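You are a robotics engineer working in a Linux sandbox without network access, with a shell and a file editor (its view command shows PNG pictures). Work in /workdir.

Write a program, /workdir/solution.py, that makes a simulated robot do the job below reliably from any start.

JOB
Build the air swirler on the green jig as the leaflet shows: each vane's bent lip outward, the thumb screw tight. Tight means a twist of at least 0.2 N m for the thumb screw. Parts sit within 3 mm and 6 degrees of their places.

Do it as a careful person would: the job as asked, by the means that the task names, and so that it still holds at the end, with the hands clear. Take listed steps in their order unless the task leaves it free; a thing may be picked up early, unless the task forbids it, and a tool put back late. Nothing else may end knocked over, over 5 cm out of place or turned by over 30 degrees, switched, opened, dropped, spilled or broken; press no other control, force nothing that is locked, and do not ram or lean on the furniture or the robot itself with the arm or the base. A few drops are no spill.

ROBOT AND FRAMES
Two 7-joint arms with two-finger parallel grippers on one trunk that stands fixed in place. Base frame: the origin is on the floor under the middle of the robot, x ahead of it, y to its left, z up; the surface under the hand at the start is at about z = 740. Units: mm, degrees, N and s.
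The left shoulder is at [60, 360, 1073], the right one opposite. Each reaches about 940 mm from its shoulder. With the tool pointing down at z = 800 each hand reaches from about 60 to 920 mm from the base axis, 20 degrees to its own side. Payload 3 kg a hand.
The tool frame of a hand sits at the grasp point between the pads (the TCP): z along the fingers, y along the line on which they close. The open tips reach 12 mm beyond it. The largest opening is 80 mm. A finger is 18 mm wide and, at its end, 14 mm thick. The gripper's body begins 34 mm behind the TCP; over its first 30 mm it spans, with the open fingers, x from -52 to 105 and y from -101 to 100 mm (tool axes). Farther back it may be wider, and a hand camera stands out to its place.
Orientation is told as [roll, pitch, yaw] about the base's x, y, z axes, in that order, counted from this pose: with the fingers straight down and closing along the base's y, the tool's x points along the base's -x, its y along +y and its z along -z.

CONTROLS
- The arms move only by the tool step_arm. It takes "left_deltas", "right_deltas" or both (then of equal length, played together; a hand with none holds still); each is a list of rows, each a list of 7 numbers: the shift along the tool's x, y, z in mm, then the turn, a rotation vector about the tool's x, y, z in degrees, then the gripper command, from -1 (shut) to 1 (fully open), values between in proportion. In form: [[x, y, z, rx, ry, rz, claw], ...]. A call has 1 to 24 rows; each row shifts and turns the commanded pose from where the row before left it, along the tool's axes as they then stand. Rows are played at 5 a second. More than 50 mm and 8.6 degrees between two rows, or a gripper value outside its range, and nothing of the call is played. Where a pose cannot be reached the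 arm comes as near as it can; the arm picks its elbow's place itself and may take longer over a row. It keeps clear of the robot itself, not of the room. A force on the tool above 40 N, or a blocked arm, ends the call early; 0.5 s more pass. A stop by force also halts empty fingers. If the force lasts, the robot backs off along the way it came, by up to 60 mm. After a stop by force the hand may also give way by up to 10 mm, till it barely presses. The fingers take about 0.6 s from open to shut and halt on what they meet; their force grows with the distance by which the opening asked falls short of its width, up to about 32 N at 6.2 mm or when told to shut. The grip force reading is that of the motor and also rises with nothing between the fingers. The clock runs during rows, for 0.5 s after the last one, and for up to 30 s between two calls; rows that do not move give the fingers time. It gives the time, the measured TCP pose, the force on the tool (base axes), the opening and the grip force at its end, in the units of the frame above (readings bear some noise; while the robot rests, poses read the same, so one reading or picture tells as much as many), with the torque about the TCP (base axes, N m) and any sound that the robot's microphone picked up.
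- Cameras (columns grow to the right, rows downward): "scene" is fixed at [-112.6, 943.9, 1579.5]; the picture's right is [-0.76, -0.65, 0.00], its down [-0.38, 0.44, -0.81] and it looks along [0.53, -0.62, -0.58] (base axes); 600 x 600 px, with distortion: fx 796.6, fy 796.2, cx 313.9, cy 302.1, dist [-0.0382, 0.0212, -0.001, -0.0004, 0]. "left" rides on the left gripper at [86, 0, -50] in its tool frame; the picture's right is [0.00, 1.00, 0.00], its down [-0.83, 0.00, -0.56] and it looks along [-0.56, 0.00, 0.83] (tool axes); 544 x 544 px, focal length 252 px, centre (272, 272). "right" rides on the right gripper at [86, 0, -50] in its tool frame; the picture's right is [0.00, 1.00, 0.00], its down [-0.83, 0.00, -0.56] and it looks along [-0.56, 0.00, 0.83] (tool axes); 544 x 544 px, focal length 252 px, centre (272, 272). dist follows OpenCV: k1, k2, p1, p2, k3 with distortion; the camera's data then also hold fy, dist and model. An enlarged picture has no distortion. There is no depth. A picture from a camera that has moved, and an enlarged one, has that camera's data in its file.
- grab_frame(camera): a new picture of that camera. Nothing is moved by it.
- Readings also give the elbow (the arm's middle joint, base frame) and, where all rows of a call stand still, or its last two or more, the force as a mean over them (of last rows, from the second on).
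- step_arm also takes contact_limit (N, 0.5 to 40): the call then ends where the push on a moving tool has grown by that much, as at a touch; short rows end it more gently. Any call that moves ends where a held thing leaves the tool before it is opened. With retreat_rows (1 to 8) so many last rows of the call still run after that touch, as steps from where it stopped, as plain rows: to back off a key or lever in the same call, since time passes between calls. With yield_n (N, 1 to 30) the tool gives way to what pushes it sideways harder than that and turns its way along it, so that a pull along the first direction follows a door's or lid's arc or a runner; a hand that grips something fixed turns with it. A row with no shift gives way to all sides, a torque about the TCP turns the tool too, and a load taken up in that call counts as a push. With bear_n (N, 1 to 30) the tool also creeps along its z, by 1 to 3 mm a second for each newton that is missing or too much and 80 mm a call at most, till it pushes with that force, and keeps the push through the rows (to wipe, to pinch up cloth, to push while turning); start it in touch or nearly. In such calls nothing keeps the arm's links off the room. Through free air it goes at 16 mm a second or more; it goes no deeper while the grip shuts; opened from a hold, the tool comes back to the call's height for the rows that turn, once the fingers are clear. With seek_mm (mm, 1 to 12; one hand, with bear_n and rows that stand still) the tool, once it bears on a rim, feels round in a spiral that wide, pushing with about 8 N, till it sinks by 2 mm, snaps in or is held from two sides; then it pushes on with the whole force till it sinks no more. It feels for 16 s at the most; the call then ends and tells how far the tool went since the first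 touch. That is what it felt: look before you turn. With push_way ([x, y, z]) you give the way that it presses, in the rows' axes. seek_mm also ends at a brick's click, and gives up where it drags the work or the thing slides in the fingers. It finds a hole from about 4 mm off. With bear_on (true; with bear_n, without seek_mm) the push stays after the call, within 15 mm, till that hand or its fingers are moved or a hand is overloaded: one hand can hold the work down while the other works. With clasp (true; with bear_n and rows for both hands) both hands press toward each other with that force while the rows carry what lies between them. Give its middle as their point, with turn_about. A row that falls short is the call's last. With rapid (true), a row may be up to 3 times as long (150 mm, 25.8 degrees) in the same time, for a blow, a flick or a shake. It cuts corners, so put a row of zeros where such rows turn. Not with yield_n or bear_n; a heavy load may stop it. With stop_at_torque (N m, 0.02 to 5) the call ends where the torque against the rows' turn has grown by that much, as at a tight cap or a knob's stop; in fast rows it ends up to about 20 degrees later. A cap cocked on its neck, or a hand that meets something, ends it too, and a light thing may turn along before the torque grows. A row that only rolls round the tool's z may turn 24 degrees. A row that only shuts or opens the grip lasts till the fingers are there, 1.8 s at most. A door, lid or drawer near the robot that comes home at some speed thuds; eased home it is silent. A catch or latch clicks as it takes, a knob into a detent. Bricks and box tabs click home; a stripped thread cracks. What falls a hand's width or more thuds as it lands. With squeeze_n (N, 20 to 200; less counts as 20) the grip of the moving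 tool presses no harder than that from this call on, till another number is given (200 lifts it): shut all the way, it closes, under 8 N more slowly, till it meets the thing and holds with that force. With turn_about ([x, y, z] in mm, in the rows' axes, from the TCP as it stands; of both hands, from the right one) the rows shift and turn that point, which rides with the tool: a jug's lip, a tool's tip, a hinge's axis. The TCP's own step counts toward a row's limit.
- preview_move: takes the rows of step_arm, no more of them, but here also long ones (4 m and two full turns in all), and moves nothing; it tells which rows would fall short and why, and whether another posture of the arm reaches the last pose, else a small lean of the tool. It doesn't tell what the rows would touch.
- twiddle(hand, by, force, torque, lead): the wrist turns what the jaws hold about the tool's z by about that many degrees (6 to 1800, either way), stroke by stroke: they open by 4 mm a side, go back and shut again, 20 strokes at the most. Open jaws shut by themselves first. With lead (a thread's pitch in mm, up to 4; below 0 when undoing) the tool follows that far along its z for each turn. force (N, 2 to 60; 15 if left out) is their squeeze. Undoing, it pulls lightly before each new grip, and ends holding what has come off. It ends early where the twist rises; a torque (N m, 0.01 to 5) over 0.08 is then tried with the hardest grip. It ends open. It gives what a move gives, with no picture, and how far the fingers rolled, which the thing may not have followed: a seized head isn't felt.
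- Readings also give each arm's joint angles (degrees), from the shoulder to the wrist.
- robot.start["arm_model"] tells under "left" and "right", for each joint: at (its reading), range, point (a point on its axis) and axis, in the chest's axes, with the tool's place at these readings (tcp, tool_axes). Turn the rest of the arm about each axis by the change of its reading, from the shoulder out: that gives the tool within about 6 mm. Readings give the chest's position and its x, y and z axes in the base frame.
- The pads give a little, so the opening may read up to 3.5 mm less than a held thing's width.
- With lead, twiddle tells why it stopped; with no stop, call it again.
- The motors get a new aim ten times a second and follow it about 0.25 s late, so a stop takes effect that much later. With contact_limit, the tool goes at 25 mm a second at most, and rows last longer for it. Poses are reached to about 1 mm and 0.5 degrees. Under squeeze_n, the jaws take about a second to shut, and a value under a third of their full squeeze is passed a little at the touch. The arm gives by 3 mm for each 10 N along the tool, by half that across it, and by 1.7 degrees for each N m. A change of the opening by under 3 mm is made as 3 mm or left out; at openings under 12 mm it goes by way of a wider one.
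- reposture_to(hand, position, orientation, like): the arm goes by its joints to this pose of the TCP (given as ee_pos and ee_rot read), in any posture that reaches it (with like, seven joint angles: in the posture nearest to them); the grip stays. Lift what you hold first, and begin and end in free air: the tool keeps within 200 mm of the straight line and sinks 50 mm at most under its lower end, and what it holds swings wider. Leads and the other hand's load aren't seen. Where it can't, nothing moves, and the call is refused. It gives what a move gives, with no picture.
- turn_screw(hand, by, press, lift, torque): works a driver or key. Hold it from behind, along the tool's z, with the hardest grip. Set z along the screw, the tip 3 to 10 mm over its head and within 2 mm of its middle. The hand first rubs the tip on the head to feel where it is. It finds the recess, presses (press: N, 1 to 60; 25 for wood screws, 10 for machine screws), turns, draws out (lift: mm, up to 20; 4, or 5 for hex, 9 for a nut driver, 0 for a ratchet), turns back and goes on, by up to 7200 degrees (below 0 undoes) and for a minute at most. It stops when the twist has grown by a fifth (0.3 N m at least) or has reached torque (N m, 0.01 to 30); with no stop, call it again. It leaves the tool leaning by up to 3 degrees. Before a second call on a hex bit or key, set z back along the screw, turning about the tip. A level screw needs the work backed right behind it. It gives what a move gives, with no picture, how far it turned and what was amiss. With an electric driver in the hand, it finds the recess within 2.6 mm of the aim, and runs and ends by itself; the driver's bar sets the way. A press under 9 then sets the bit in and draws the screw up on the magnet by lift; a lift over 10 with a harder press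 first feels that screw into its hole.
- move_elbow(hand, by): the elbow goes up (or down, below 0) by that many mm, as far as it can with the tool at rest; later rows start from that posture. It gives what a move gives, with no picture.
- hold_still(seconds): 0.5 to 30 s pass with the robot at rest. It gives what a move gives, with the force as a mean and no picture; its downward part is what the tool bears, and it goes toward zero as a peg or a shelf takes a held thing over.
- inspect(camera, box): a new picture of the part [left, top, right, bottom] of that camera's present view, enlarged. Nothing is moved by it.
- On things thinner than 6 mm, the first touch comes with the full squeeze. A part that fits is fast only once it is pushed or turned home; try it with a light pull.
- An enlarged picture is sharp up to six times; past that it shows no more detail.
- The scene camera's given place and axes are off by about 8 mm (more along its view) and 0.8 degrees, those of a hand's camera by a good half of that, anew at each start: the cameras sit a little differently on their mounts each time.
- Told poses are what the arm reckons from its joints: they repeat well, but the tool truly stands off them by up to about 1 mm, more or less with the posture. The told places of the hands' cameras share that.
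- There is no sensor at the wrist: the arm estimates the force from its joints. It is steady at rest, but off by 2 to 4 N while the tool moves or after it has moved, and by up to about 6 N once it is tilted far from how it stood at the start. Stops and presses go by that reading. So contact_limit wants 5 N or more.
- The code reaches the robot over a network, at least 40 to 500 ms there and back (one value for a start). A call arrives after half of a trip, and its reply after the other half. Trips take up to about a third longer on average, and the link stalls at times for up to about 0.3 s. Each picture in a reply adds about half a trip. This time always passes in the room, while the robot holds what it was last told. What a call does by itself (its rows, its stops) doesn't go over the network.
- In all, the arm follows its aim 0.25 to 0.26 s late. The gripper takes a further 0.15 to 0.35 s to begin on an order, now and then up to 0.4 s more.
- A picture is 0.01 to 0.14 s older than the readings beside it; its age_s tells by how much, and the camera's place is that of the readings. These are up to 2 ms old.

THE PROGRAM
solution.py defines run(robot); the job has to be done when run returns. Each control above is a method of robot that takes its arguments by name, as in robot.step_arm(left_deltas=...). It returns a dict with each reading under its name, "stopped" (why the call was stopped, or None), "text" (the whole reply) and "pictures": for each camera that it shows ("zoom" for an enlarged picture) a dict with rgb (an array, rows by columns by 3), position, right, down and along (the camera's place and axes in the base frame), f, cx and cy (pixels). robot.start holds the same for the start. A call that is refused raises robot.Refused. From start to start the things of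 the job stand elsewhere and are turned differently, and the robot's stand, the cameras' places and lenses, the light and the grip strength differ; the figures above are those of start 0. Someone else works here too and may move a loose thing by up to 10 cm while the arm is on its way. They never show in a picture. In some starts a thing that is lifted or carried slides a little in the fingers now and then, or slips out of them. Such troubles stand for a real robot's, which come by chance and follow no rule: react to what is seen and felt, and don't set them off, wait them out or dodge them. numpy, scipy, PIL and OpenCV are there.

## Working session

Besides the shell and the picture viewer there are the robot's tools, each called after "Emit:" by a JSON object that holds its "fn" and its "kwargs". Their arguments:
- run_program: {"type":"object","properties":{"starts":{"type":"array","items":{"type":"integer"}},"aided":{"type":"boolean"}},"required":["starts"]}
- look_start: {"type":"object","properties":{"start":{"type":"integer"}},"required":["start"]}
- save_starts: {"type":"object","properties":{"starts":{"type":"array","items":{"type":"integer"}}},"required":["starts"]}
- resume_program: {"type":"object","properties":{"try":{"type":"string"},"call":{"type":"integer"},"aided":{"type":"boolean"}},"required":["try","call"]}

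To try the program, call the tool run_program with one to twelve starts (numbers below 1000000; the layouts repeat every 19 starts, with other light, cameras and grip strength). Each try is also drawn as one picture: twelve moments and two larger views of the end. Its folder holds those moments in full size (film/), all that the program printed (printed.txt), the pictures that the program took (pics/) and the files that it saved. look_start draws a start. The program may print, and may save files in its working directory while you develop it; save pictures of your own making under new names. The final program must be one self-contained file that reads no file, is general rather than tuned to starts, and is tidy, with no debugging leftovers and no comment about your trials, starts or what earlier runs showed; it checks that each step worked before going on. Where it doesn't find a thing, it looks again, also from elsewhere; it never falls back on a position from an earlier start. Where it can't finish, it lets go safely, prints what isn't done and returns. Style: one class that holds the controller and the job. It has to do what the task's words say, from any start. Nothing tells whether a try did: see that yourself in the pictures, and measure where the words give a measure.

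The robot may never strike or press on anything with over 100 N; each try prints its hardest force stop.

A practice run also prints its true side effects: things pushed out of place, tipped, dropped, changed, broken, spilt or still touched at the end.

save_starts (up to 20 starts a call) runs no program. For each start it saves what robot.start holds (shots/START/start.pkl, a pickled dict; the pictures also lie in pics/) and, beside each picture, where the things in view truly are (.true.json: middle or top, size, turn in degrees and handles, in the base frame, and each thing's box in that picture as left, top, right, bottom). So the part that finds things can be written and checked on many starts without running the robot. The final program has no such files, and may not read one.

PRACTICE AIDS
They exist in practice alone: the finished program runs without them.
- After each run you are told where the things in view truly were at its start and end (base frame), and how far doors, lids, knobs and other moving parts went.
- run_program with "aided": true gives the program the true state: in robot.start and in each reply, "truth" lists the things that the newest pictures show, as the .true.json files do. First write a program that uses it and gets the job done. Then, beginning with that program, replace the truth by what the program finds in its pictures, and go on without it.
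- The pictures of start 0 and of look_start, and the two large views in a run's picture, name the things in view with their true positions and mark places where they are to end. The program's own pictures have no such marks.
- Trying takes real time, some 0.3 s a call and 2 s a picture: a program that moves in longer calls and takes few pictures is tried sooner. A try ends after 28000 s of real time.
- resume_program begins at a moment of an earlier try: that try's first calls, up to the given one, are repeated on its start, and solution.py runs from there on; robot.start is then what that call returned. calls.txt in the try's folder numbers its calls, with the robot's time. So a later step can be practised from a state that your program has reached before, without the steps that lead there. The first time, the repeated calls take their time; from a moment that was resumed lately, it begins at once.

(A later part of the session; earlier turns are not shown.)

```bash
cd /workdir; cat src/10_models.py src/12_grips.py src/15_vision.py
```

```text
# ------------------------------------------------------------------------------------------------ the things
# Each has its origin under its middle, but a vane at the root of its lower tab, with x toward the lip,
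# and the screw in the middle of its head, with x toward the tip.

TABLE = 740.0
PLATE_SLOTS = [turn(z=18 + 60 * k) @ shift(41.28, 0, 10) @ turn(z=52) for k in range(6)]
COMB_SLOTS = [shift(36.1 * (k - 2.5), 0, 11) @ turn(z=90) for k in range(6)]
VANE_SOLIDS = [
    solid(corners([-14.85, 12.3], [-1.5, 1.5], [0, 35.6])),
    solid(placed(shift(12.26) @ turn(z=32.1), corners([0, 11.1], [-1.5, 1.5], [0, 35.6]))),
    solid(corners([-5.05, 5.05], [-1.5, 1.5], [35.6, 40.7]), corners([-3.9, 3.9], [-0.45, 0.45], [43.0])),
    solid(corners([-10, 10], [-1.5, 1.5], [-6.1, 0]), corners([-9.2, 9.2], [-0.7, 0.7], [-7.4]))]
TO_TIP = turn(y=90)
MODELS = {
    "jig": shape(
        [solid(corners([-70.4, 70.4], [-75.5, 75.5], [0, 9.3]), corners([-67.9, 67.9], [-73, 73], [11.9])),
         *[lathed((3.5, 12), (3.5, 19), (2.15, 21.4), at=shift(y=y), sides=12) for y in (-56.3, 56.3)]],
        *[carried(shift(x, y), circle(4.49, 12.25, 16, 1)) for x in (-61.3, 61.3) for y in (-66.33, 66.33)],
        *[carried(shift(y=y), circle(2.15, 21.43, 8, 1)) for y in (-56.3, 56.3)],
        oblong(140.76, 150.94, 9.3, (10, 10), 0), grain=15),
    "back plate": shape(
        [lathed((65.5, 0), (65.5, 10)), lathed((13.1, 10), (13.1, 46.5)), lathed((9, 46), (9, 62), (7.2, 65.5))],
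        circle(65.5, 10, 90, 1), circle(4.31, 63.8, 12, -1),
        sixfold(carried(shift(56.39), circle(3.95, 10, 14, -1)),
                carried(PLATE_SLOTS[0], oblong(21.0, 3.68, 0, (5, 1), -1))), grain=8),
    "shroud plate": shape(
        [lathed((65.45, 0), (65.45, 2.3)), lathed((15, 2.3), (15, 14))],
        circle(65.45, 2.3, 90, 1), circle(9.55, 12.17, 20, -1),
        sixfold(carried(turn(z=2.04) @ shift(24.15), circle(5.39, 2.3, 12, -1)),
                carried(PLATE_SLOTS[0], oblong(12.86, 5.03, -7.7, (4, 2), -1))), grain=8),
    "comb": shape([solid(corners([-108.4, 108.4], [-26.25, 26.25], [0, 11]))],
                  oblong(216.8, 52.5, 11, (45, 16), 1), grain=12),
    "vane": shape(VANE_SOLIDS, creases(VANE_SOLIDS, 1.0), grain=4),
    "flame cone": shape([lathed((14.6, 5), (24.13, 11.9), (24.13, 21.15)), lathed((14.6, 0), (14.6, 5.1))],
                        circle(24.13, 21.15, 60, 0), circle(22, 21.15, 50, 0), outline=0),
    "thumb screw": shape(
        [lathed((13.2, -6.5), (14, -5.7), (14, 5.2), (13.2, 6), at=TO_TIP), lathed((7.8, 5.9), (7.8, 15.4), at=TO_TIP),
         lathed((3.8, 15), (3.8, 35.5), (2.3, 37.6), at=TO_TIP)], tint="warm", outline=1),
    "block": shape([solid(corners([-22, 22], [-22, 22], [0, 29]))], oblong(44, 44, 29, (14, 14), 1), grain=12),
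    "leaflet": shape(
        [solid(corners([0, 193], [-210, 210], [0]), corners([0], [-210, 210], [4]),
               corners([193], [-210, 210], [268]))],
        line([0, -205, 4], [0, 205, 4], 60, [1, 0, 1]),
        *[line([0, y, 4], [58, y, 83], 14, [0, -y, 0]) for y in (-210, 210)], grain=60)}


@functools.lru_cache(maxsize=64)
def gripper(opening):
    """The hand in the tool frame, at an opening."""
    half = opening / 2
    fingers = []
    for side in (-1, 1):
        def band(x, inner, outer, z):
            return corners([-x, x], [side * (half + inner), side * (half + outer)], [z])
        fingers += [solid(band(9.2, 0, 14.5, -6), band(9.2, 0, 14.5, 9.5), band(7, 0, 14.5, 12)),
                    solid(band(9.2, 8, 15, -6), band(12, 17, 27, -24), band(12, 17, 28, -36))]
    body = [solid(corners([-30, 30], [-102, 102], [-100, -33])), solid(corners([-54, 90], [-24, 24], [-100, -70])),
            solid(corners([-54, -25], [-24, 24], [-70, -43])),
            solid(placed(MOUNT, corners([-25, 25], [-23, 23], [-27, 1]))), lathed((52, -280), (52, -100), sides=12)]
    model = shape(fingers + body[:1], grain=40)
    model.points = np.vstack([skin(fingers, 3.0), skin(body[:4], 9.0), skin(body[4:], 25.0)])
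    return model


def finger_marks(opening):
    """The edges that show on the fingers, in the frame in which the hand's camera is told to sit."""
    marks = []
    for side in (-1, 1):
        def edge(start, end, count, brighter):
            start, end = [(x, side * (opening / 2 + y), z) for x, y, z in (start, end)]
            return line(start, end, count, np.multiply(brighter, [1, side, 1]))
        marks += [edge((9.23, 9.43, -4), (9.23, 9.43, 7.5), 12, (0, 1, 0)),
                  edge((7.15, 2, 10.65), (7.15, 8, 10.65), 5, (0, 0, 1)),
                  edge((7.15, 10.6, 10.65), (7.15, 13.2, 10.65), 3, (0, 0, -1)),
                  edge((9.13, 14.45, -4), (9.13, 14.37, 7.5), 10, (0, -1, 0)),
                  edge((-7, 8.03, -6.64), (7, 8.03, -6.64), 10, (0, 1, 0)),
                  edge((-8.7, 1.5, -6.04), (-8.7, 7, -6.04), 6, (-1, 0, 0)),
                  edge((9.83, 16.84, -9), (9.83, 22.79, -18), 8, (0, -1, 0)),
                  edge((-9.01, 8.95, -8), (-9.01, 13.2, -16), 8, (0, 1, 0))]
    return SimpleNamespace(solids=[], marks=carried(inv(MOUNT), np.vstack(marks)), tint="light", outline=None)


def grips(point, spins, tilts, width, opening, floor=-math.inf):
    """Ways to hold a thing: the tool's poses in its frame, with the pads' middle at a point or raised off a floor."""
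    found = []
    for spin, tilt in itertools.product(spins, tilts):
        pose = shift(*point) @ turn(z=spin) @ DOWN @ turn(y=tilt) @ shift(z=-3.25)
        lowest = placed(pose, [[-7, 0, 12], [7, 0, 12], [-9.2, 0, 9.5], [9.2, 0, 9.5]])[:, 2].min()
        found.append(SimpleNamespace(pose=shift(z=max(0.0, floor - lowest)) @ pose, tilt=abs(tilt), width=width,
                                     opening=opening))
    return found


VANES = [f"vane {k + 1}" for k in range(6)]
ALL_ROUND = range(0, 360, 15)
LEANS = (0, 15, -15, 30, -30, 45)
GRIPS = {
    "back plate": grips((0, 0, 35.8), ALL_ROUND, (0, 10, -10, 20, -20, 30), 26.2, 46),
    "shroud plate": grips((0, 0, 12), ALL_ROUND, (0, 10, -10, 20), 30, 48, floor=3.9),
    "flame cone": grips((0, 0, 16.5), ALL_ROUND, LEANS, 48.3, 64),
    "vane": [grip for spin, way in ((0, 1), (180, -1))
             for tilt, x, z in [(-16, 2, 35), (-8, 0.3, 32)] + [(tilt, -1.5, 29.5) for tilt in (-32, -24, 0, 8, 16, 24, 32, 40)]
             for grip in grips((x, 0, z), [spin], [way * tilt], 3, 15)],
    "thumb screw": grips((0, 0, 0), (180,), (45, 55), 28, 42),
    "standing screw": grips((0, 0, 3.2), ALL_ROUND, (0,), 28, 42),
    "lying screw": grips((0, 0, 0), (0, 180), LEANS, 28, 42) + grips((15.5, 0, 0), (90, 270), LEANS, 44, 58)}

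# Where a part goes: what it sits on, its possible poses there, and from how high it is guided by that.
SEATS = {
    "back plate": ("jig", [shift(z=12) @ turn(z=30 + 60 * k) for k in range(6)], 9.5),
    "shroud plate": ("back plate", [shift(z=47.3) @ turn(z=60 * k) for k in range(6)], 18.2),
    "flame cone": ("shroud plate", [shift(z=13.7) @ turn(z=spin) for spin in ALL_ROUND], 4.5),
    "thumb screw": ("flame cone", [shift(z=36.2) @ turn(z=spin) @ TO_TIP for spin in ALL_ROUND], 14.5)}
TAB = 7.4
SWAYS = [shift(z=-5) @ turn(x=angle) @ shift(z=5) for angle in (0, 4, -4)]
STANDOFF = shift(z=-75)
HIGH = 1050.0
PARKED = {"left": shift(420, 480, HIGH) @ DOWN, "right": shift(420, -480, HIGH) @ DOWN}
LOOKOUTS = [(hand, shift(x, y, HIGH) @ DOWN) for hand, x, y in (
    ("left", 520, 380), ("left", 720, 380), ("left", 720, 110), ("left", 520, 110),
    ("right", 520, -330), ("right", 720, -330), ("right", 720, -90), ("right", 520, -90))]
MORE_LOOKOUTS = [(hand, shift(x, side * y, HIGH) @ turn(z=side * yaw) @ DOWN)
                 for x, y, yaw in ((400, 240, 0), (780, 230, 0), (620, 0, 60), (620, 420, -70), (620, 520, 0))
                 for hand, side in (("left", 1), ("right", -1))]


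# ------------------------------------------------------------------------------------------------ fitting shapes to pictures

def project(view, points):
    local = placed(inv(view.camera), points)
    return local[..., :2] / np.maximum(local[..., 2:], 5.0) * view.f + view.centre


def sampled(image, pixels):
    return cv2.remap(image, pixels.astype("f4"), None, cv2.INTER_LINEAR).reshape(*pixels.shape[:2], -1)


def seen_edges(view, model, pose, around=()):
    """The edge samples of a shape that neither it nor the (shape, pose) pairs around it hide, in the base frame."""
    eye = view.camera[:3, 3]
    own_eye = placed(inv(pose), eye)
    edges = model.marks if model.outline is None else np.vstack([model.marks, outline_edges(model, own_eye)])
    lifted = edges[:, :3] + 0.6 * unit(own_eye - edges[:, :3])
    edges = carried(pose, edges[~crosses(model.solids, lifted, own_eye, -0.05)])
    pixels = project(view, edges[:, :3])
    edges = edges[np.all((pixels > 3) & (pixels < len(view.rgb) - 4), axis=1)]
    edges = edges[norm(np.cross(edges[:, 3:6], unit(edges[:, :3] - eye)), axis=1) > 0.25]
    for other, where in around:
        edges = edges[~crosses(other.solids, placed(inv(where), edges[:, :3]), placed(inv(where), eye), 0.6)]
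    return edges


def pictured(view, edges):
    """Each edge sample's pixel, the way across the edge there, and whether it gets brighter (1) that way."""
    pixels = project(view, edges[:, :3])
    across = unit(project(view, edges[:, :3] + 0.2 * edges[:, 3:6]) - pixels) @ np.array([[0, 1], [-1, 0]])
    brighter = project(view, edges[:, :3] + 0.2 * unit(edges[:, 6:])) - pixels
    return pixels, across, np.sign(np.sum(brighter * across, axis=1).round(6))


def contrast(view, tint, blur, pixels, across, side):
    """The height of the step in the picture at pixels (tries by samples), counted the way that it should go."""
    blur = 1.25 ** round(math.log(max(blur, 1.25), 1.25))
    if (tint, blur) not in view.cache:
        image = view.rgb.astype("f4")
        if tint == "warm":
            image = 70 * np.log((image[..., 1] + 8) / (image[..., 2] + 8))
        image = cv2.GaussianBlur(image, (0, 0), blur) * np.float32(math.hypot(blur, 1.2) * 2.5 / 8)
        view.cache[tint, blur] = cv2.Sobel(image, -1, 1, 0), cv2.Sobel(image, -1, 0, 1)
    steps = sum(sampled(slope, pixels) * across[:, [axis]] for axis, slope in enumerate(view.cache[tint, blur]))
    return np.where(side == 0, np.sqrt(np.mean(steps ** 2, -1)), side * steps.mean(-1))


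def pixel_size(view, points):
    return np.median(placed(inv(view.camera), points)[:, 2]) / view.f


def agreement(view, model, edges, moves, step):
    """How well edge samples lie on edges of the picture after each of the moves, from -1 to 1."""
    _, across, side = pictured(view, edges)
    blur = 0.4 * step / pixel_size(view, edges[:, :3])
    steps = contrast(view, model.tint, blur, project(view, edges[:, :3] + moves[:, None]), across, side)
    return np.mean(steps / (np.abs(steps) + 15), axis=1)


def sweep(view, model, pose, plane, span, swing, step, around=()):
    """The best of the poses that are shifted along the plane's x and y and turned about its z."""
    grid = step * np.arange(-math.ceil(span / step), math.ceil(span / step) + 1)
    moves = corners(grid, grid, [0]) @ plane[:3, :3].T
    turns = math.ceil(math.radians(swing) * model.radius / step)
    best, best_score = pose, -1.0
    for angle in np.linspace(-swing, swing, 2 * turns + 1) if turns else [0]:
        turned = plane @ turn(z=angle) @ inv(plane) @ pose
        edges = seen_edges(view, model, turned, around)
        if len(edges) >= 12:
            scores = agreement(view, model, edges, moves, step)
            if scores.max() > best_score:
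                best, best_score = shift(*moves[scores.argmax()]) @ turned, scores.max()
    return best


def match_edges(view, model, edges, reach):
    """For each sample: whether the picture has an edge within reach, and the normal of the plane that holds it."""
    pixels, across, side = pictured(view, edges)
    reach = max(reach / pixel_size(view, edges[:, :3]), 2.5)
    offsets = np.linspace(-1.2 * reach, 1.2 * reach, 33)
    steps = contrast(view, model.tint, reach / 7, pixels + offsets[:, None, None] * across, across, side)
    peak = (steps[1:-1] >= steps[:-2]) & (steps[1:-1] >= steps[2:]) & (steps[1:-1] > 6)
    weighed = np.sqrt(np.abs(steps[1:-1])) * np.exp(-0.5 * (offsets[1:-1, None] / reach) ** 2)
    best = np.where(peak, weighed, 0).argmax(0)
    before, top, after = [steps[best + i, np.arange(len(edges))] for i in range(3)]
    fraction = np.clip(0.5 * (before - after) / np.minimum(before - 2 * top + after, -1e-6), -1, 1)
    found = pixels + (offsets[best + 1] + fraction * (offsets[1] - offsets[0]))[:, None] * across
    depth = -np.sum(across * (found - view.centre), axis=1) / view.f
    return peak.any(0), unit(np.column_stack([across, depth])) @ view.camera[:3, :3].T


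def refine(sights, pose, spread, reaches=(2, 1.4, 1, 0.7, 0.5, 0.4), around=()):
    """Fits a pose to (view, shape) pairs, letting it go by about spread along and about its own axes.

    Gives the pose and the share of the edge samples that then lie on edges of the pictures.
    """
    start, change, weight = pose, np.zeros(6), 1 / np.square(np.asarray(spread, float))
    hits = np.zeros(0, bool)
    for reach in reaches:
        matrix, pull, hits = np.diag(weight), -weight * change, np.zeros(0, bool)
        for view, model in sights:
            edges = seen_edges(view, model, pose, around)
            if len(edges) < 12:
                continue
            found, normals = match_edges(view, model, edges, reach)
            misses = np.sum(normals * (edges[:, :3] - view.camera[:3, 3]), axis=1)
            normals = normals @ pose[:3, :3]
            slopes = np.hstack([normals, np.radians(np.cross(placed(inv(pose), edges[:, :3]), normals))])
            pixel = pixel_size(view, edges[:, :3])
            trust = found / (1 + (misses / max(reach / 2, pixel)) ** 2) ** 2 / max(0.3, reach / 3, pixel) ** 2
            matrix = matrix + slopes.T @ (slopes * trust[:, None])
            pull = pull - slopes.T @ (trust * misses)
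            hits = np.r_[hits, found & (np.abs(misses) < max(0.3, pixel))]
        change = change + np.linalg.solve(matrix, pull)
        pose = start @ shift(*change[:3]) @ turn(*change[3:])
    return pose, hits.sum() / max(len(hits), 30)


def find_mount(views):
    """Where a hand's camera sits in the tool frame, from its pictures of the fingers; and how well that fits."""
    sights = [(SimpleNamespace(**{**vars(view), "camera": np.eye(4)}), finger_marks(view.opening)) for view in views]
    across = np.arange(-10, 10.1, 1.0)
    moves = corners(across, across, np.arange(-26, 26.1, 2.0))
    scores = sum(agreement(view, model, model.marks, moves, 1.0) for view, model in sights)
    pose, quality = refine(sights, shift(*moves[scores.argmax()]), [4, 4, 8, 0.4, 0.4, 0.4],
                           (1.2, 1, 0.8, 0.6, 0.4, 0.3, 0.3))
    return MOUNT @ inv(pose), quality
```

```bash
cd /workdir; cat src/17_survey.py src/20_motion.py src/25_pictures.py src/30_world.py
```

```text
# ------------------------------------------------------------------------------------------------ searching the table

CELL = 2.0
CELLS = corners(np.arange(260, 1120, CELL), np.arange(-660, 800, CELL), [TABLE + 6]).reshape(430, -1, 3)


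def colour_map(view):
    """What each cell of the table looks like in a wide picture, told by its colour against the table's."""
    pixels = project(view, CELLS)
    size = len(view.rgb)
    seen = np.all((pixels > 1) & (pixels < [size - 2, 0.62 * size]), axis=-1)
    red, green, blue = np.log(sampled(cv2.GaussianBlur(view.rgb.astype("f4"), (0, 0), 0.8), pixels) + 8).transpose(2, 0, 1)
    redness, warmth = red - green, green - blue
    table = seen & (redness > 0.16) & (warmth < 0.45)
    if table.sum() > 500:
        redness, warmth = redness - np.median(redness[table]), warmth - np.median(warmth[table])
    kinds = {"blue": warmth < -0.5, "green": (redness < -0.6) & (warmth > -0.1),
             "orange": (redness > 0.15) & (warmth > 0.22), "yellow": (redness < 0.3) & (warmth > 0.45),
             "grey": (redness < -0.15) & (redness > -0.6) & (np.abs(warmth) < 0.4)}
    kinds["bare"] = (np.abs(redness) < 0.15) & (np.abs(warmth) < 0.2)
    return {"seen": seen, **{kind: mask & seen for kind, mask in kinds.items()}}


def share_in(mask, region):
    """For each cell, the share of a region about it that the mask fills."""
    return cv2.filter2D(mask.astype("f4"), -1, region / region.sum(), borderType=cv2.BORDER_CONSTANT)


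def blots(mask, ground, length, width=None, yaws=(0,), least=0.5):
    """Poses where a disc or an oblong of that size fills the mask with ground about it, the best first."""
    half = math.ceil((length * 0.75 + 24) / CELL)
    offsets = CELL * corners(*[np.arange(-half, half + 1)] * 2, [0])
    scores = []
    for yaw in yaws:
        local = placed(turn(z=-yaw), offsets).reshape(2 * half + 1, -1, 3)[..., :2]
        out = (np.abs(local) - [length / 2, width / 2]).max(-1) if width else norm(local, axis=-1) - length / 2
        scores.append(share_in(mask, out < -1) * share_in(ground, (out > 6) & (out < 22)))
    best, which = np.max(scores, axis=0), np.argmax(scores, axis=0)
    found = []
    while best.max() > least and len(found) < 3:
        cell = np.unravel_index(best.argmax(), best.shape)
        found.append(shift(*CELLS[cell][:2], TABLE) @ turn(z=yaws[which[cell]]))
        best[norm(CELLS - CELLS[cell], axis=-1) < max(40, 0.6 * length)] = 0
    return found


def patches(mask, least_area):
    """The cells of each connected part of a mask that is at least that large."""
    labels, count = ndimage.label(ndimage.binary_opening(mask, iterations=3))
    sizes = np.bincount(labels.ravel()) * CELL ** 2
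    return [CELLS[labels == k] for k in range(1, count + 1) if sizes[k] >= least_area]


def leaflet_guesses(mask):
    """The pose where a long straight edge has bare table before it and the pale sheet behind it."""
    offsets = CELL * corners(np.arange(-60, 61), np.arange(-110, 111), [0])
    yaws, scores = np.arange(-28, 29, 2), []
    for yaw in yaws:
        x, y, _ = placed(turn(z=-yaw), offsets).reshape(121, -1, 3).transpose(2, 0, 1)
        strip = (np.abs(x) < 14) & (np.abs(y) < 210)
        scores.append(share_in(mask["grey"], strip & (x > 0)) * share_in(mask["bare"], strip & (x < 0)))
    best = np.max(scores, axis=0)
    cell = np.unravel_index(best.argmax(), best.shape)
    pose = shift(*CELLS[cell][:2], TABLE) @ turn(z=yaws[np.argmax(scores, axis=0)[cell]])
    return [pose] if best.max() > 0.6 else []


def guesses(name, mask):
    """Rough poses at which a thing may stand, from a colour map."""
    ground = mask["bare"] | mask["green"]
    if name == "leaflet":
        return leaflet_guesses(mask)
    if name == "jig":
        return blots(mask["green"], mask["bare"], 141, 151, np.arange(-90, 90, 10))
    if name == "comb":
        return blots(mask["grey"], ground, 217, 60, np.arange(0, 180, 7.5))
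    if name == "block":
        return blots(mask["grey"], ground, 58)
    if name == "flame cone":
        return blots(mask["orange"], ground, 48, least=0.3)
    if name == "thumb screw":
        return [pose @ shift(z=13.7) for pose in blots(mask["yellow"], ground, 30, least=0.22)]
    return blots(mask["grey"], ground, 131, least=0.62)


class SwirlerJob:
    """The controller of both arms and the job that they do."""

    def __init__(self, robot):
        self.robot = robot
        self.reading = dict(robot.start)
        self.claw = {hand: 1.0 for hand in HANDS}
        self.aim = {hand: self.tool(hand) for hand in HANDS}
        self.arm = {hand: self.read_arm_model(hand) for hand in HANDS}
        self.lens = robot.start["pictures"]
        self.mount = {hand: MOUNT for hand in HANDS}
        self.models = {**MODELS, **{name: MODELS["vane"] for name in VANES}}
        self.place = {}
        self.ever = {kind: np.zeros(CELLS.shape[:2], bool) for kind in ("bare", "blue", "yellow")}
        self.done = []

    # ---------------------------------------------------------------- kinematics

    def read_arm_model(self, hand):
        model = self.robot.start["arm_model"][hand]
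        chest = frame(*self.robot.start["chest axes"], self.robot.start["chest position"])
        return SimpleNamespace(
            at=np.array(model["at"]), limits=np.array(model["range"]), points=placed(chest, model["point"]),
            axes=unit(np.array(model["axis"]) @ chest[:3, :3].T),
            tool=chest @ frame(*unit(model["tool_axes"]), model["tcp"]),
            side=1.0 if hand == "left" else -1.0)

    def forward(self, hand, joints):
        """The tool's pose at these joint angles, and its Jacobian per degree."""
        arm = self.arm[hand]
        rot, offset = np.eye(3), np.zeros(3)
        axes, points = np.empty((7, 3)), np.empty((7, 3))
        for i, angle in enumerate(np.radians(joints - arm.at)):
            axes[i], points[i] = rot @ arm.axes[i], rot @ arm.points[i] + offset
            rot = rot @ cv2.Rodrigues(arm.axes[i] * angle)[0]
            offset = points[i] - rot @ arm.points[i]
        pose = frame(*rot.T, offset) @ arm.tool
        return pose, np.vstack([np.radians(np.cross(axes, pose[:3, 3] - points).T), axes.T])

    def rough_posture(self, hand, pose):
        """A first guess at the joint angles for a pose, and at the mm of reach left over."""
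        arm = self.arm[hand]
        wrist = placed(pose, [0, 0, -207]) - arm.points[0]
        azimuth = math.degrees(math.atan2(wrist[1], wrist[0]))
        middle = arm.limits[6].mean()
        roll = middle + wrapped(arm.side * (tilt_and_yaw(pose)[1] - azimuth) - middle)
        return (np.array([-arm.side * azimuth, 35, 0, 90, 0, 55, roll]),
                719 - math.hypot(norm(wrist[:2]) - 88, wrist[2]))

    def strain(self, hand, pose):
        """How awkward a pose is for the arm; infinite if it is plainly out of reach."""
        joints, spare = self.rough_posture(hand, pose)
        if spare < -15:
            return math.inf
        return 0.3 * max(0.0, 35 - spare) + ((joints[6] - self.arm[hand].limits[6].mean()) / 55) ** 2

    def posture(self, hand, pose):
        """The elbow-up joint angles for a pose and the mm of reach left over; no angles if it is out of reach."""
        arm = self.arm[hand]
        joints, spare = self.rough_posture(hand, pose)
        if spare < -25:
            return None, spare
        free, upright = [0, 1, 3, 4, 5, 6], joints.copy()
        for _ in range(25):
            now, jacobian = self.forward(hand, joints)
            error = np.r_[pose[:3, 3] - now[:3, 3], np.degrees(cv2.Rodrigues(pose[:3, :3] @ now[:3, :3].T)[0][:, 0])]
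            if norm(error) < 0.3:
                break
            step = np.linalg.lstsq(jacobian[:, free], error, rcond=1e-4)[0]
            joints[free] += step * min(1.0, 25 / np.abs(step).max())
            joints[3] = max(joints[3], 28.0)
        else:
            return None, min(spare, -1.0)
        spare = 719.3 - math.sqrt(326.6 ** 2 + 392.8 ** 2 + 2 * 326.6 * 392.8 * math.cos(math.radians(joints[3] - 26.8)))
        inside = all(np.all((angles > arm.limits[:, 0] + 6) & (angles < arm.limits[:, 1] - 6)) for angles in (joints, upright))
        return (joints if inside and joints[5] > 10 and abs(joints[4]) < 100 else None), spare

    def reaches(self, hand, pose, spare=3.0):
        joints, left_over = self.posture(hand, pose)
        return joints is not None and left_over >= spare

    # ---------------------------------------------------------------- controls

    def call(self, control, **arguments):
        reply = getattr(self.robot, control)(**arguments)
        if "time_s" in reply:
            self.reading = reply
        return reply

    def tool(self, hand):
        pose = shift(*self.reading[hand + "_ee_pos"])
        pose[:3, :3] = Rotation.from_euler("xyz", self.reading[hand + "_ee_rot"], degrees=True).as_matrix()
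        return pose @ DOWN

    def opening(self, hand):
        return self.reading[hand + "_opening"]

    def force(self, hand):
        return np.array(self.reading.get(hand + "_mean force", self.reading[hand + "_ft_force"]))

    def path(self, hand, start, goal, stride, swing):
        """Poses along the straight line, with the wrist rolling the way that its joint range allows."""
        (first_tilt, first_yaw), (last_tilt, last_yaw) = tilt_and_yaw(start), tilt_and_yaw(goal)
        first, last = self.rough_posture(hand, start)[0], self.rough_posture(hand, goal)[0]
        roll = wrapped(last_yaw - first_yaw)
        if abs(roll) > 15:
            wrist = self.reading[hand + "_joint angles"][6]
            wrist += wrapped(first[6] - wrist)
            roll += 360 * round((self.arm[hand].side * (last[6] - wrist - last[0] + first[0]) - roll) / 360)
        way = goal[:3, 3] - start[:3, 3]
        swept = math.hypot(norm(last_tilt - first_tilt), roll) if lean(start) + lean(goal) < 10 else norm(last_tilt - first_tilt) + abs(roll)
        count = max(1, math.ceil(max(norm(way) / stride, swept / swing)))
        return [shift(*start[:3, 3] + way * share) @ turn(*first_tilt + (last_tilt - first_tilt) * share)
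                @ turn(z=first_yaw + roll * share) @ DOWN for share in np.arange(1, count + 1) / count]

    def play(self, hand, poses, **options):
        """Plays the poses as rows; False if the call was stopped or fell short."""
        rows, last = [], self.aim[hand]
        for pose in poses:
            step = inv(last) @ pose
            rows.append([*map(float, step[:3, 3]), *map(float, rotation_vector(step)), self.claw[hand]])
            last = pose
        for i in range(0, len(rows), 24):
            reply = self.call("step_arm", **{hand + "_deltas": rows[i:i + 24]}, **options)
            if reply["stopped"] or "out of reach" in reply["text"]:
                self.aim[hand] = self.tool(hand)
                return False
        self.aim[hand] = last
        return True

    def move(self, hand, *goals, stride=45.0, swing=8.0, rest=2, **options):
        poses, start = [], self.aim[hand]
        for goal in goals:
            poses += self.path(hand, start, goal, stride, swing)
            start = goal
        return self.play(hand, poses + [start] * rest, **options)

    def set_opening(self, hand, opening, rest=1, **options):
        self.claw[hand] = float(np.clip(opening / 40 - 1, -1, 1))
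        return self.play(hand, [self.aim[hand]] * (1 + rest), **options)

    # ---------------------------------------------------------------- pictures

    def as_view(self, picture, hand):
        tool = self.tool(hand)
        return SimpleNamespace(
            rgb=np.asarray(picture["rgb"]), f=picture["f"], centre=np.array([picture["cx"], picture["cy"]]) - 0.5,
            hand=hand, tool=tool, camera=tool @ self.mount[hand], opening=self.opening(hand), cache={})

    def snap(self, hand):
        return self.as_view(self.call("grab_frame", camera=hand)["pictures"][hand], hand)

    def zoom(self, hand, points):
        """An enlarged picture that just holds these points."""
        lens = self.lens[hand]
        local = placed(inv(self.tool(hand) @ self.mount[hand]), points)
        pixels = local[:, :2] / np.maximum(local[:, 2:], 10) * lens["f"] + [lens["cx"], lens["cy"]]
        size = lens["rgb"].shape[0]
        low, high = np.clip(pixels.min(0), 0, size), np.clip(pixels.max(0), 0, size)
        side = int(np.clip((high - low).max() + 8, size / 6, size - 2))
        corner = np.clip(np.round((low + high - side) / 2), 0, size - side).astype(int).tolist()
        reply = self.call("inspect", camera=hand, box=[*corner, corner[0] + side, corner[1] + side])
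        return self.as_view(reply["pictures"]["zoom"], hand)

    # ---------------------------------------------------------------- what stands where

    def pose(self, name):
        """The pose of a thing; each has its place in the base frame (None), on another thing or in a hand."""
        if name is None:
            return np.eye(4)
        if name in HANDS:
            return self.tool(name)
        base, relative = self.place[name]
        return self.pose(base) @ relative

    def put(self, name, base, pose):
        self.place[name] = base, inv(self.pose(base)) @ pose

    def resting(self, name, seen):
        """The thing's known pose, moved level to where it was seen."""
        known = self.pose(name)
        about = shift(*known[:3, 3])
        return shift(*(seen - known)[:2, 3]) @ about @ turn(z=heading(seen @ inv(known))) @ inv(about) @ known

    def update(self, name, seen):
        self.put(name, self.place[name][0], self.resting(name, seen))

    def on(self, base):
        return [name for name, (under, _) in self.place.items() if under == base]

    def things(self, *skip):
        return [(self.models[name], self.pose(name)) for name in self.place if name not in skip]

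    def clear(self, points, things, margin):
        """Whether points keep that far from the table and the things."""
        if points[:, 2].min() < TABLE + margin:
            return False
        for model, pose in things:
            near = points[norm(points - placed(pose, model.middle), axis=1) < model.radius + margin]
            if len(near) and any(distance(part, placed(inv(pose), near)).min() < margin for part in model.solids):
                return False
        return True

    # ---------------------------------------------------------------- seeing

    def fit(self, view, name, start, spread, span=0.0, swing=0.0, step=2.0, plane=None):
        """The pose near start at which a thing fits a picture best, and how well it does."""
        model = self.models[name]
        around = self.things(name) + [(gripper(round(view.opening)), view.tool)]
        if span:
            start = sweep(view, model, start, shift(*start[:3, 3]) if plane is None else plane, span, swing, step, around)
        return refine([(view, model)], start, spread, around=around)

    def sighting(self, view, name, span=5.0, swing=4.0):
        """Where a picture shows a thing that should stand as before, or None."""
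        round_thing = name == "flame cone"
        pose, quality = self.fit(view, name, self.pose(name), [4, 4, 0.8, 0.3, 0.3, 0.01 if round_thing else 3],
                                 span, 0 if round_thing else swing, 1.5)
        if quality < (0.5 if name == "thumb screw" else 0.6):
            return None
        self.update(name, pose)
        return pose

    def close_up(self, hand, *names, margin=8.0):
        points = np.vstack([placed(self.pose(name), self.models[name].points) for name in names])
        return self.zoom(hand, (points[:, None] + corners(*[[-margin, margin]] * 2, [0])).reshape(-1, 3))

    def calibrate(self, hand):
        """Finds how the hand's camera really sits, from close pictures of the fingers."""
        for pitch in (25, 0, 40):
            self.travel(hand, shift(*PARKED[hand][:3, 3]) @ turn(y=pitch) @ DOWN)
            views = []
            for opening, spans in ((3, [(-22, 22)]), (80, [(-64, -36), (36, 64)])):
                self.set_opening(hand, opening)
                views += [self.zoom(hand, placed(self.tool(hand), corners([-9, 9], span, [-16, 16]))) for span in spans]
            mount, quality = find_mount(views)
            if quality > 0.8:
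                self.mount[hand] = mount
                return
        raise RuntimeError(f"the {hand} camera could not be calibrated")

    def identify(self, hand, name, guess):
        """Checks a guess in a close picture and notes the thing's place if it is right."""
        model = self.models[name]
        if name == "leaflet":
            view = self.zoom(hand, placed(guess, corners([-20, 60], [-240, 240], [0, 60])))
        else:
            size = norm(model.points[:, :2], axis=1).max() + 14
            view = self.zoom(hand, placed(guess, np.vstack([ring(size, 0, 12), ring(size / 2, 45, 4)])))
        span, swing, step = {"leaflet": (36, 3, 3), "jig": (12, 8, 2), "comb": (24, 10, 3), "block": (24, 45, 3),
                             "flame cone": (20, 0, 2), "thumb screw": (24, 180, 3)}.get(name, (12, 30, 2))
        pose, quality = self.fit(view, name, guess, [5, 5, 0.8, 0.3, 0.3, 4 if swing else 0.01], span, swing, step)
        if quality < {"leaflet": 0.8, "thumb screw": 0.5}.get(name, 0.65):
            return False
        self.put(name, None, guess)
        self.update(name, pose)
        if name == "comb":
            self.count_vanes(view)
        return True

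    def count_vanes(self, view):
        """Turns the comb's frame so that its vanes' lips point the way that they do in the picture."""
        if not any(name in self.place for name in VANES):
            for name, slot in zip(VANES, COMB_SLOTS):
                self.place[name] = "comb", slot
        comb, scores = self.pose("comb"), []
        for spin in (0, 180):
            self.put("comb", None, comb @ turn(z=spin))
            scores.append(sum(self.fit(view, name, self.pose(name), [0.5, 0.5, 0.5, 0.5, 0.5, 0.5])[1]
                              for name in self.on("comb")))
        self.put("comb", None, comb @ turn(z=180 * int(np.argmax(scores))))

    def look_out(self, hand, pose, names):
        """Looks over the table from a pose; gives those of the things that it didn't find."""
        self.travel(hand, pose)
        mask = colour_map(self.snap(hand))
        for kind in self.ever:
            self.ever[kind] |= mask[kind]
        return [name for name in names
                if not any(self.vacant(guess) and self.identify(hand, name, guess) for guess in guesses(name, mask))]

    def vacant(self, pose):
        """Whether no large thing is known to stand there."""
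        point = [[*pose[:2, 3], TABLE + 1.5]]
        return all(distance(model.solids[0], placed(inv(where), point))[0] > 0
                   for model, where in self.things("jig") if model.radius > 50)

    def survey(self):
        missing = ["leaflet", "jig", "back plate", "shroud plate", "comb", "flame cone", "thumb screw", "block"]
        for hand, pose in LOOKOUTS:
            missing = self.look_out(hand, pose, missing)
        for cells in patches((self.ever["blue"] | self.ever["yellow"]) & ~self.ever["bare"], 6000):
            name = f"bin {len(self.place)}"
            rim = cv2.boxPoints(cv2.minAreaRect(cells[:, :2].astype("f4")))
            self.models[name] = shape([solid([[*corner, z] for corner in rim for z in (TABLE, TABLE + 125)])], grain=60)
            self.put(name, None, np.eye(4))
        for hand, pose in MORE_LOOKOUTS:
            if set(missing) - {"block"} and self.reaches(hand, pose):
                missing = self.look_out(hand, pose, missing)
        if set(missing) - {"block"}:
            raise RuntimeError("not found: " + ", ".join(missing))

    def find_again(self, name):
        """Searches the table for a thing that isn't where it was, from nearby first."""
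        last = self.pose(name)
        riders = {rider: self.place.pop(rider) for rider in self.on(name)}
        del self.place[name]
        lookouts = sorted(LOOKOUTS + MORE_LOOKOUTS,
                          key=lambda lookout: norm((placed(lookout[1], [-40, 0, 0]) - last[:3, 3])[:2]))
        for hand, pose in lookouts:
            if self.reaches(hand, pose) and not self.look_out(hand, pose, [name]):
                self.place.update(riders)
                return
        raise RuntimeError(f"the {name} was not found again")
```

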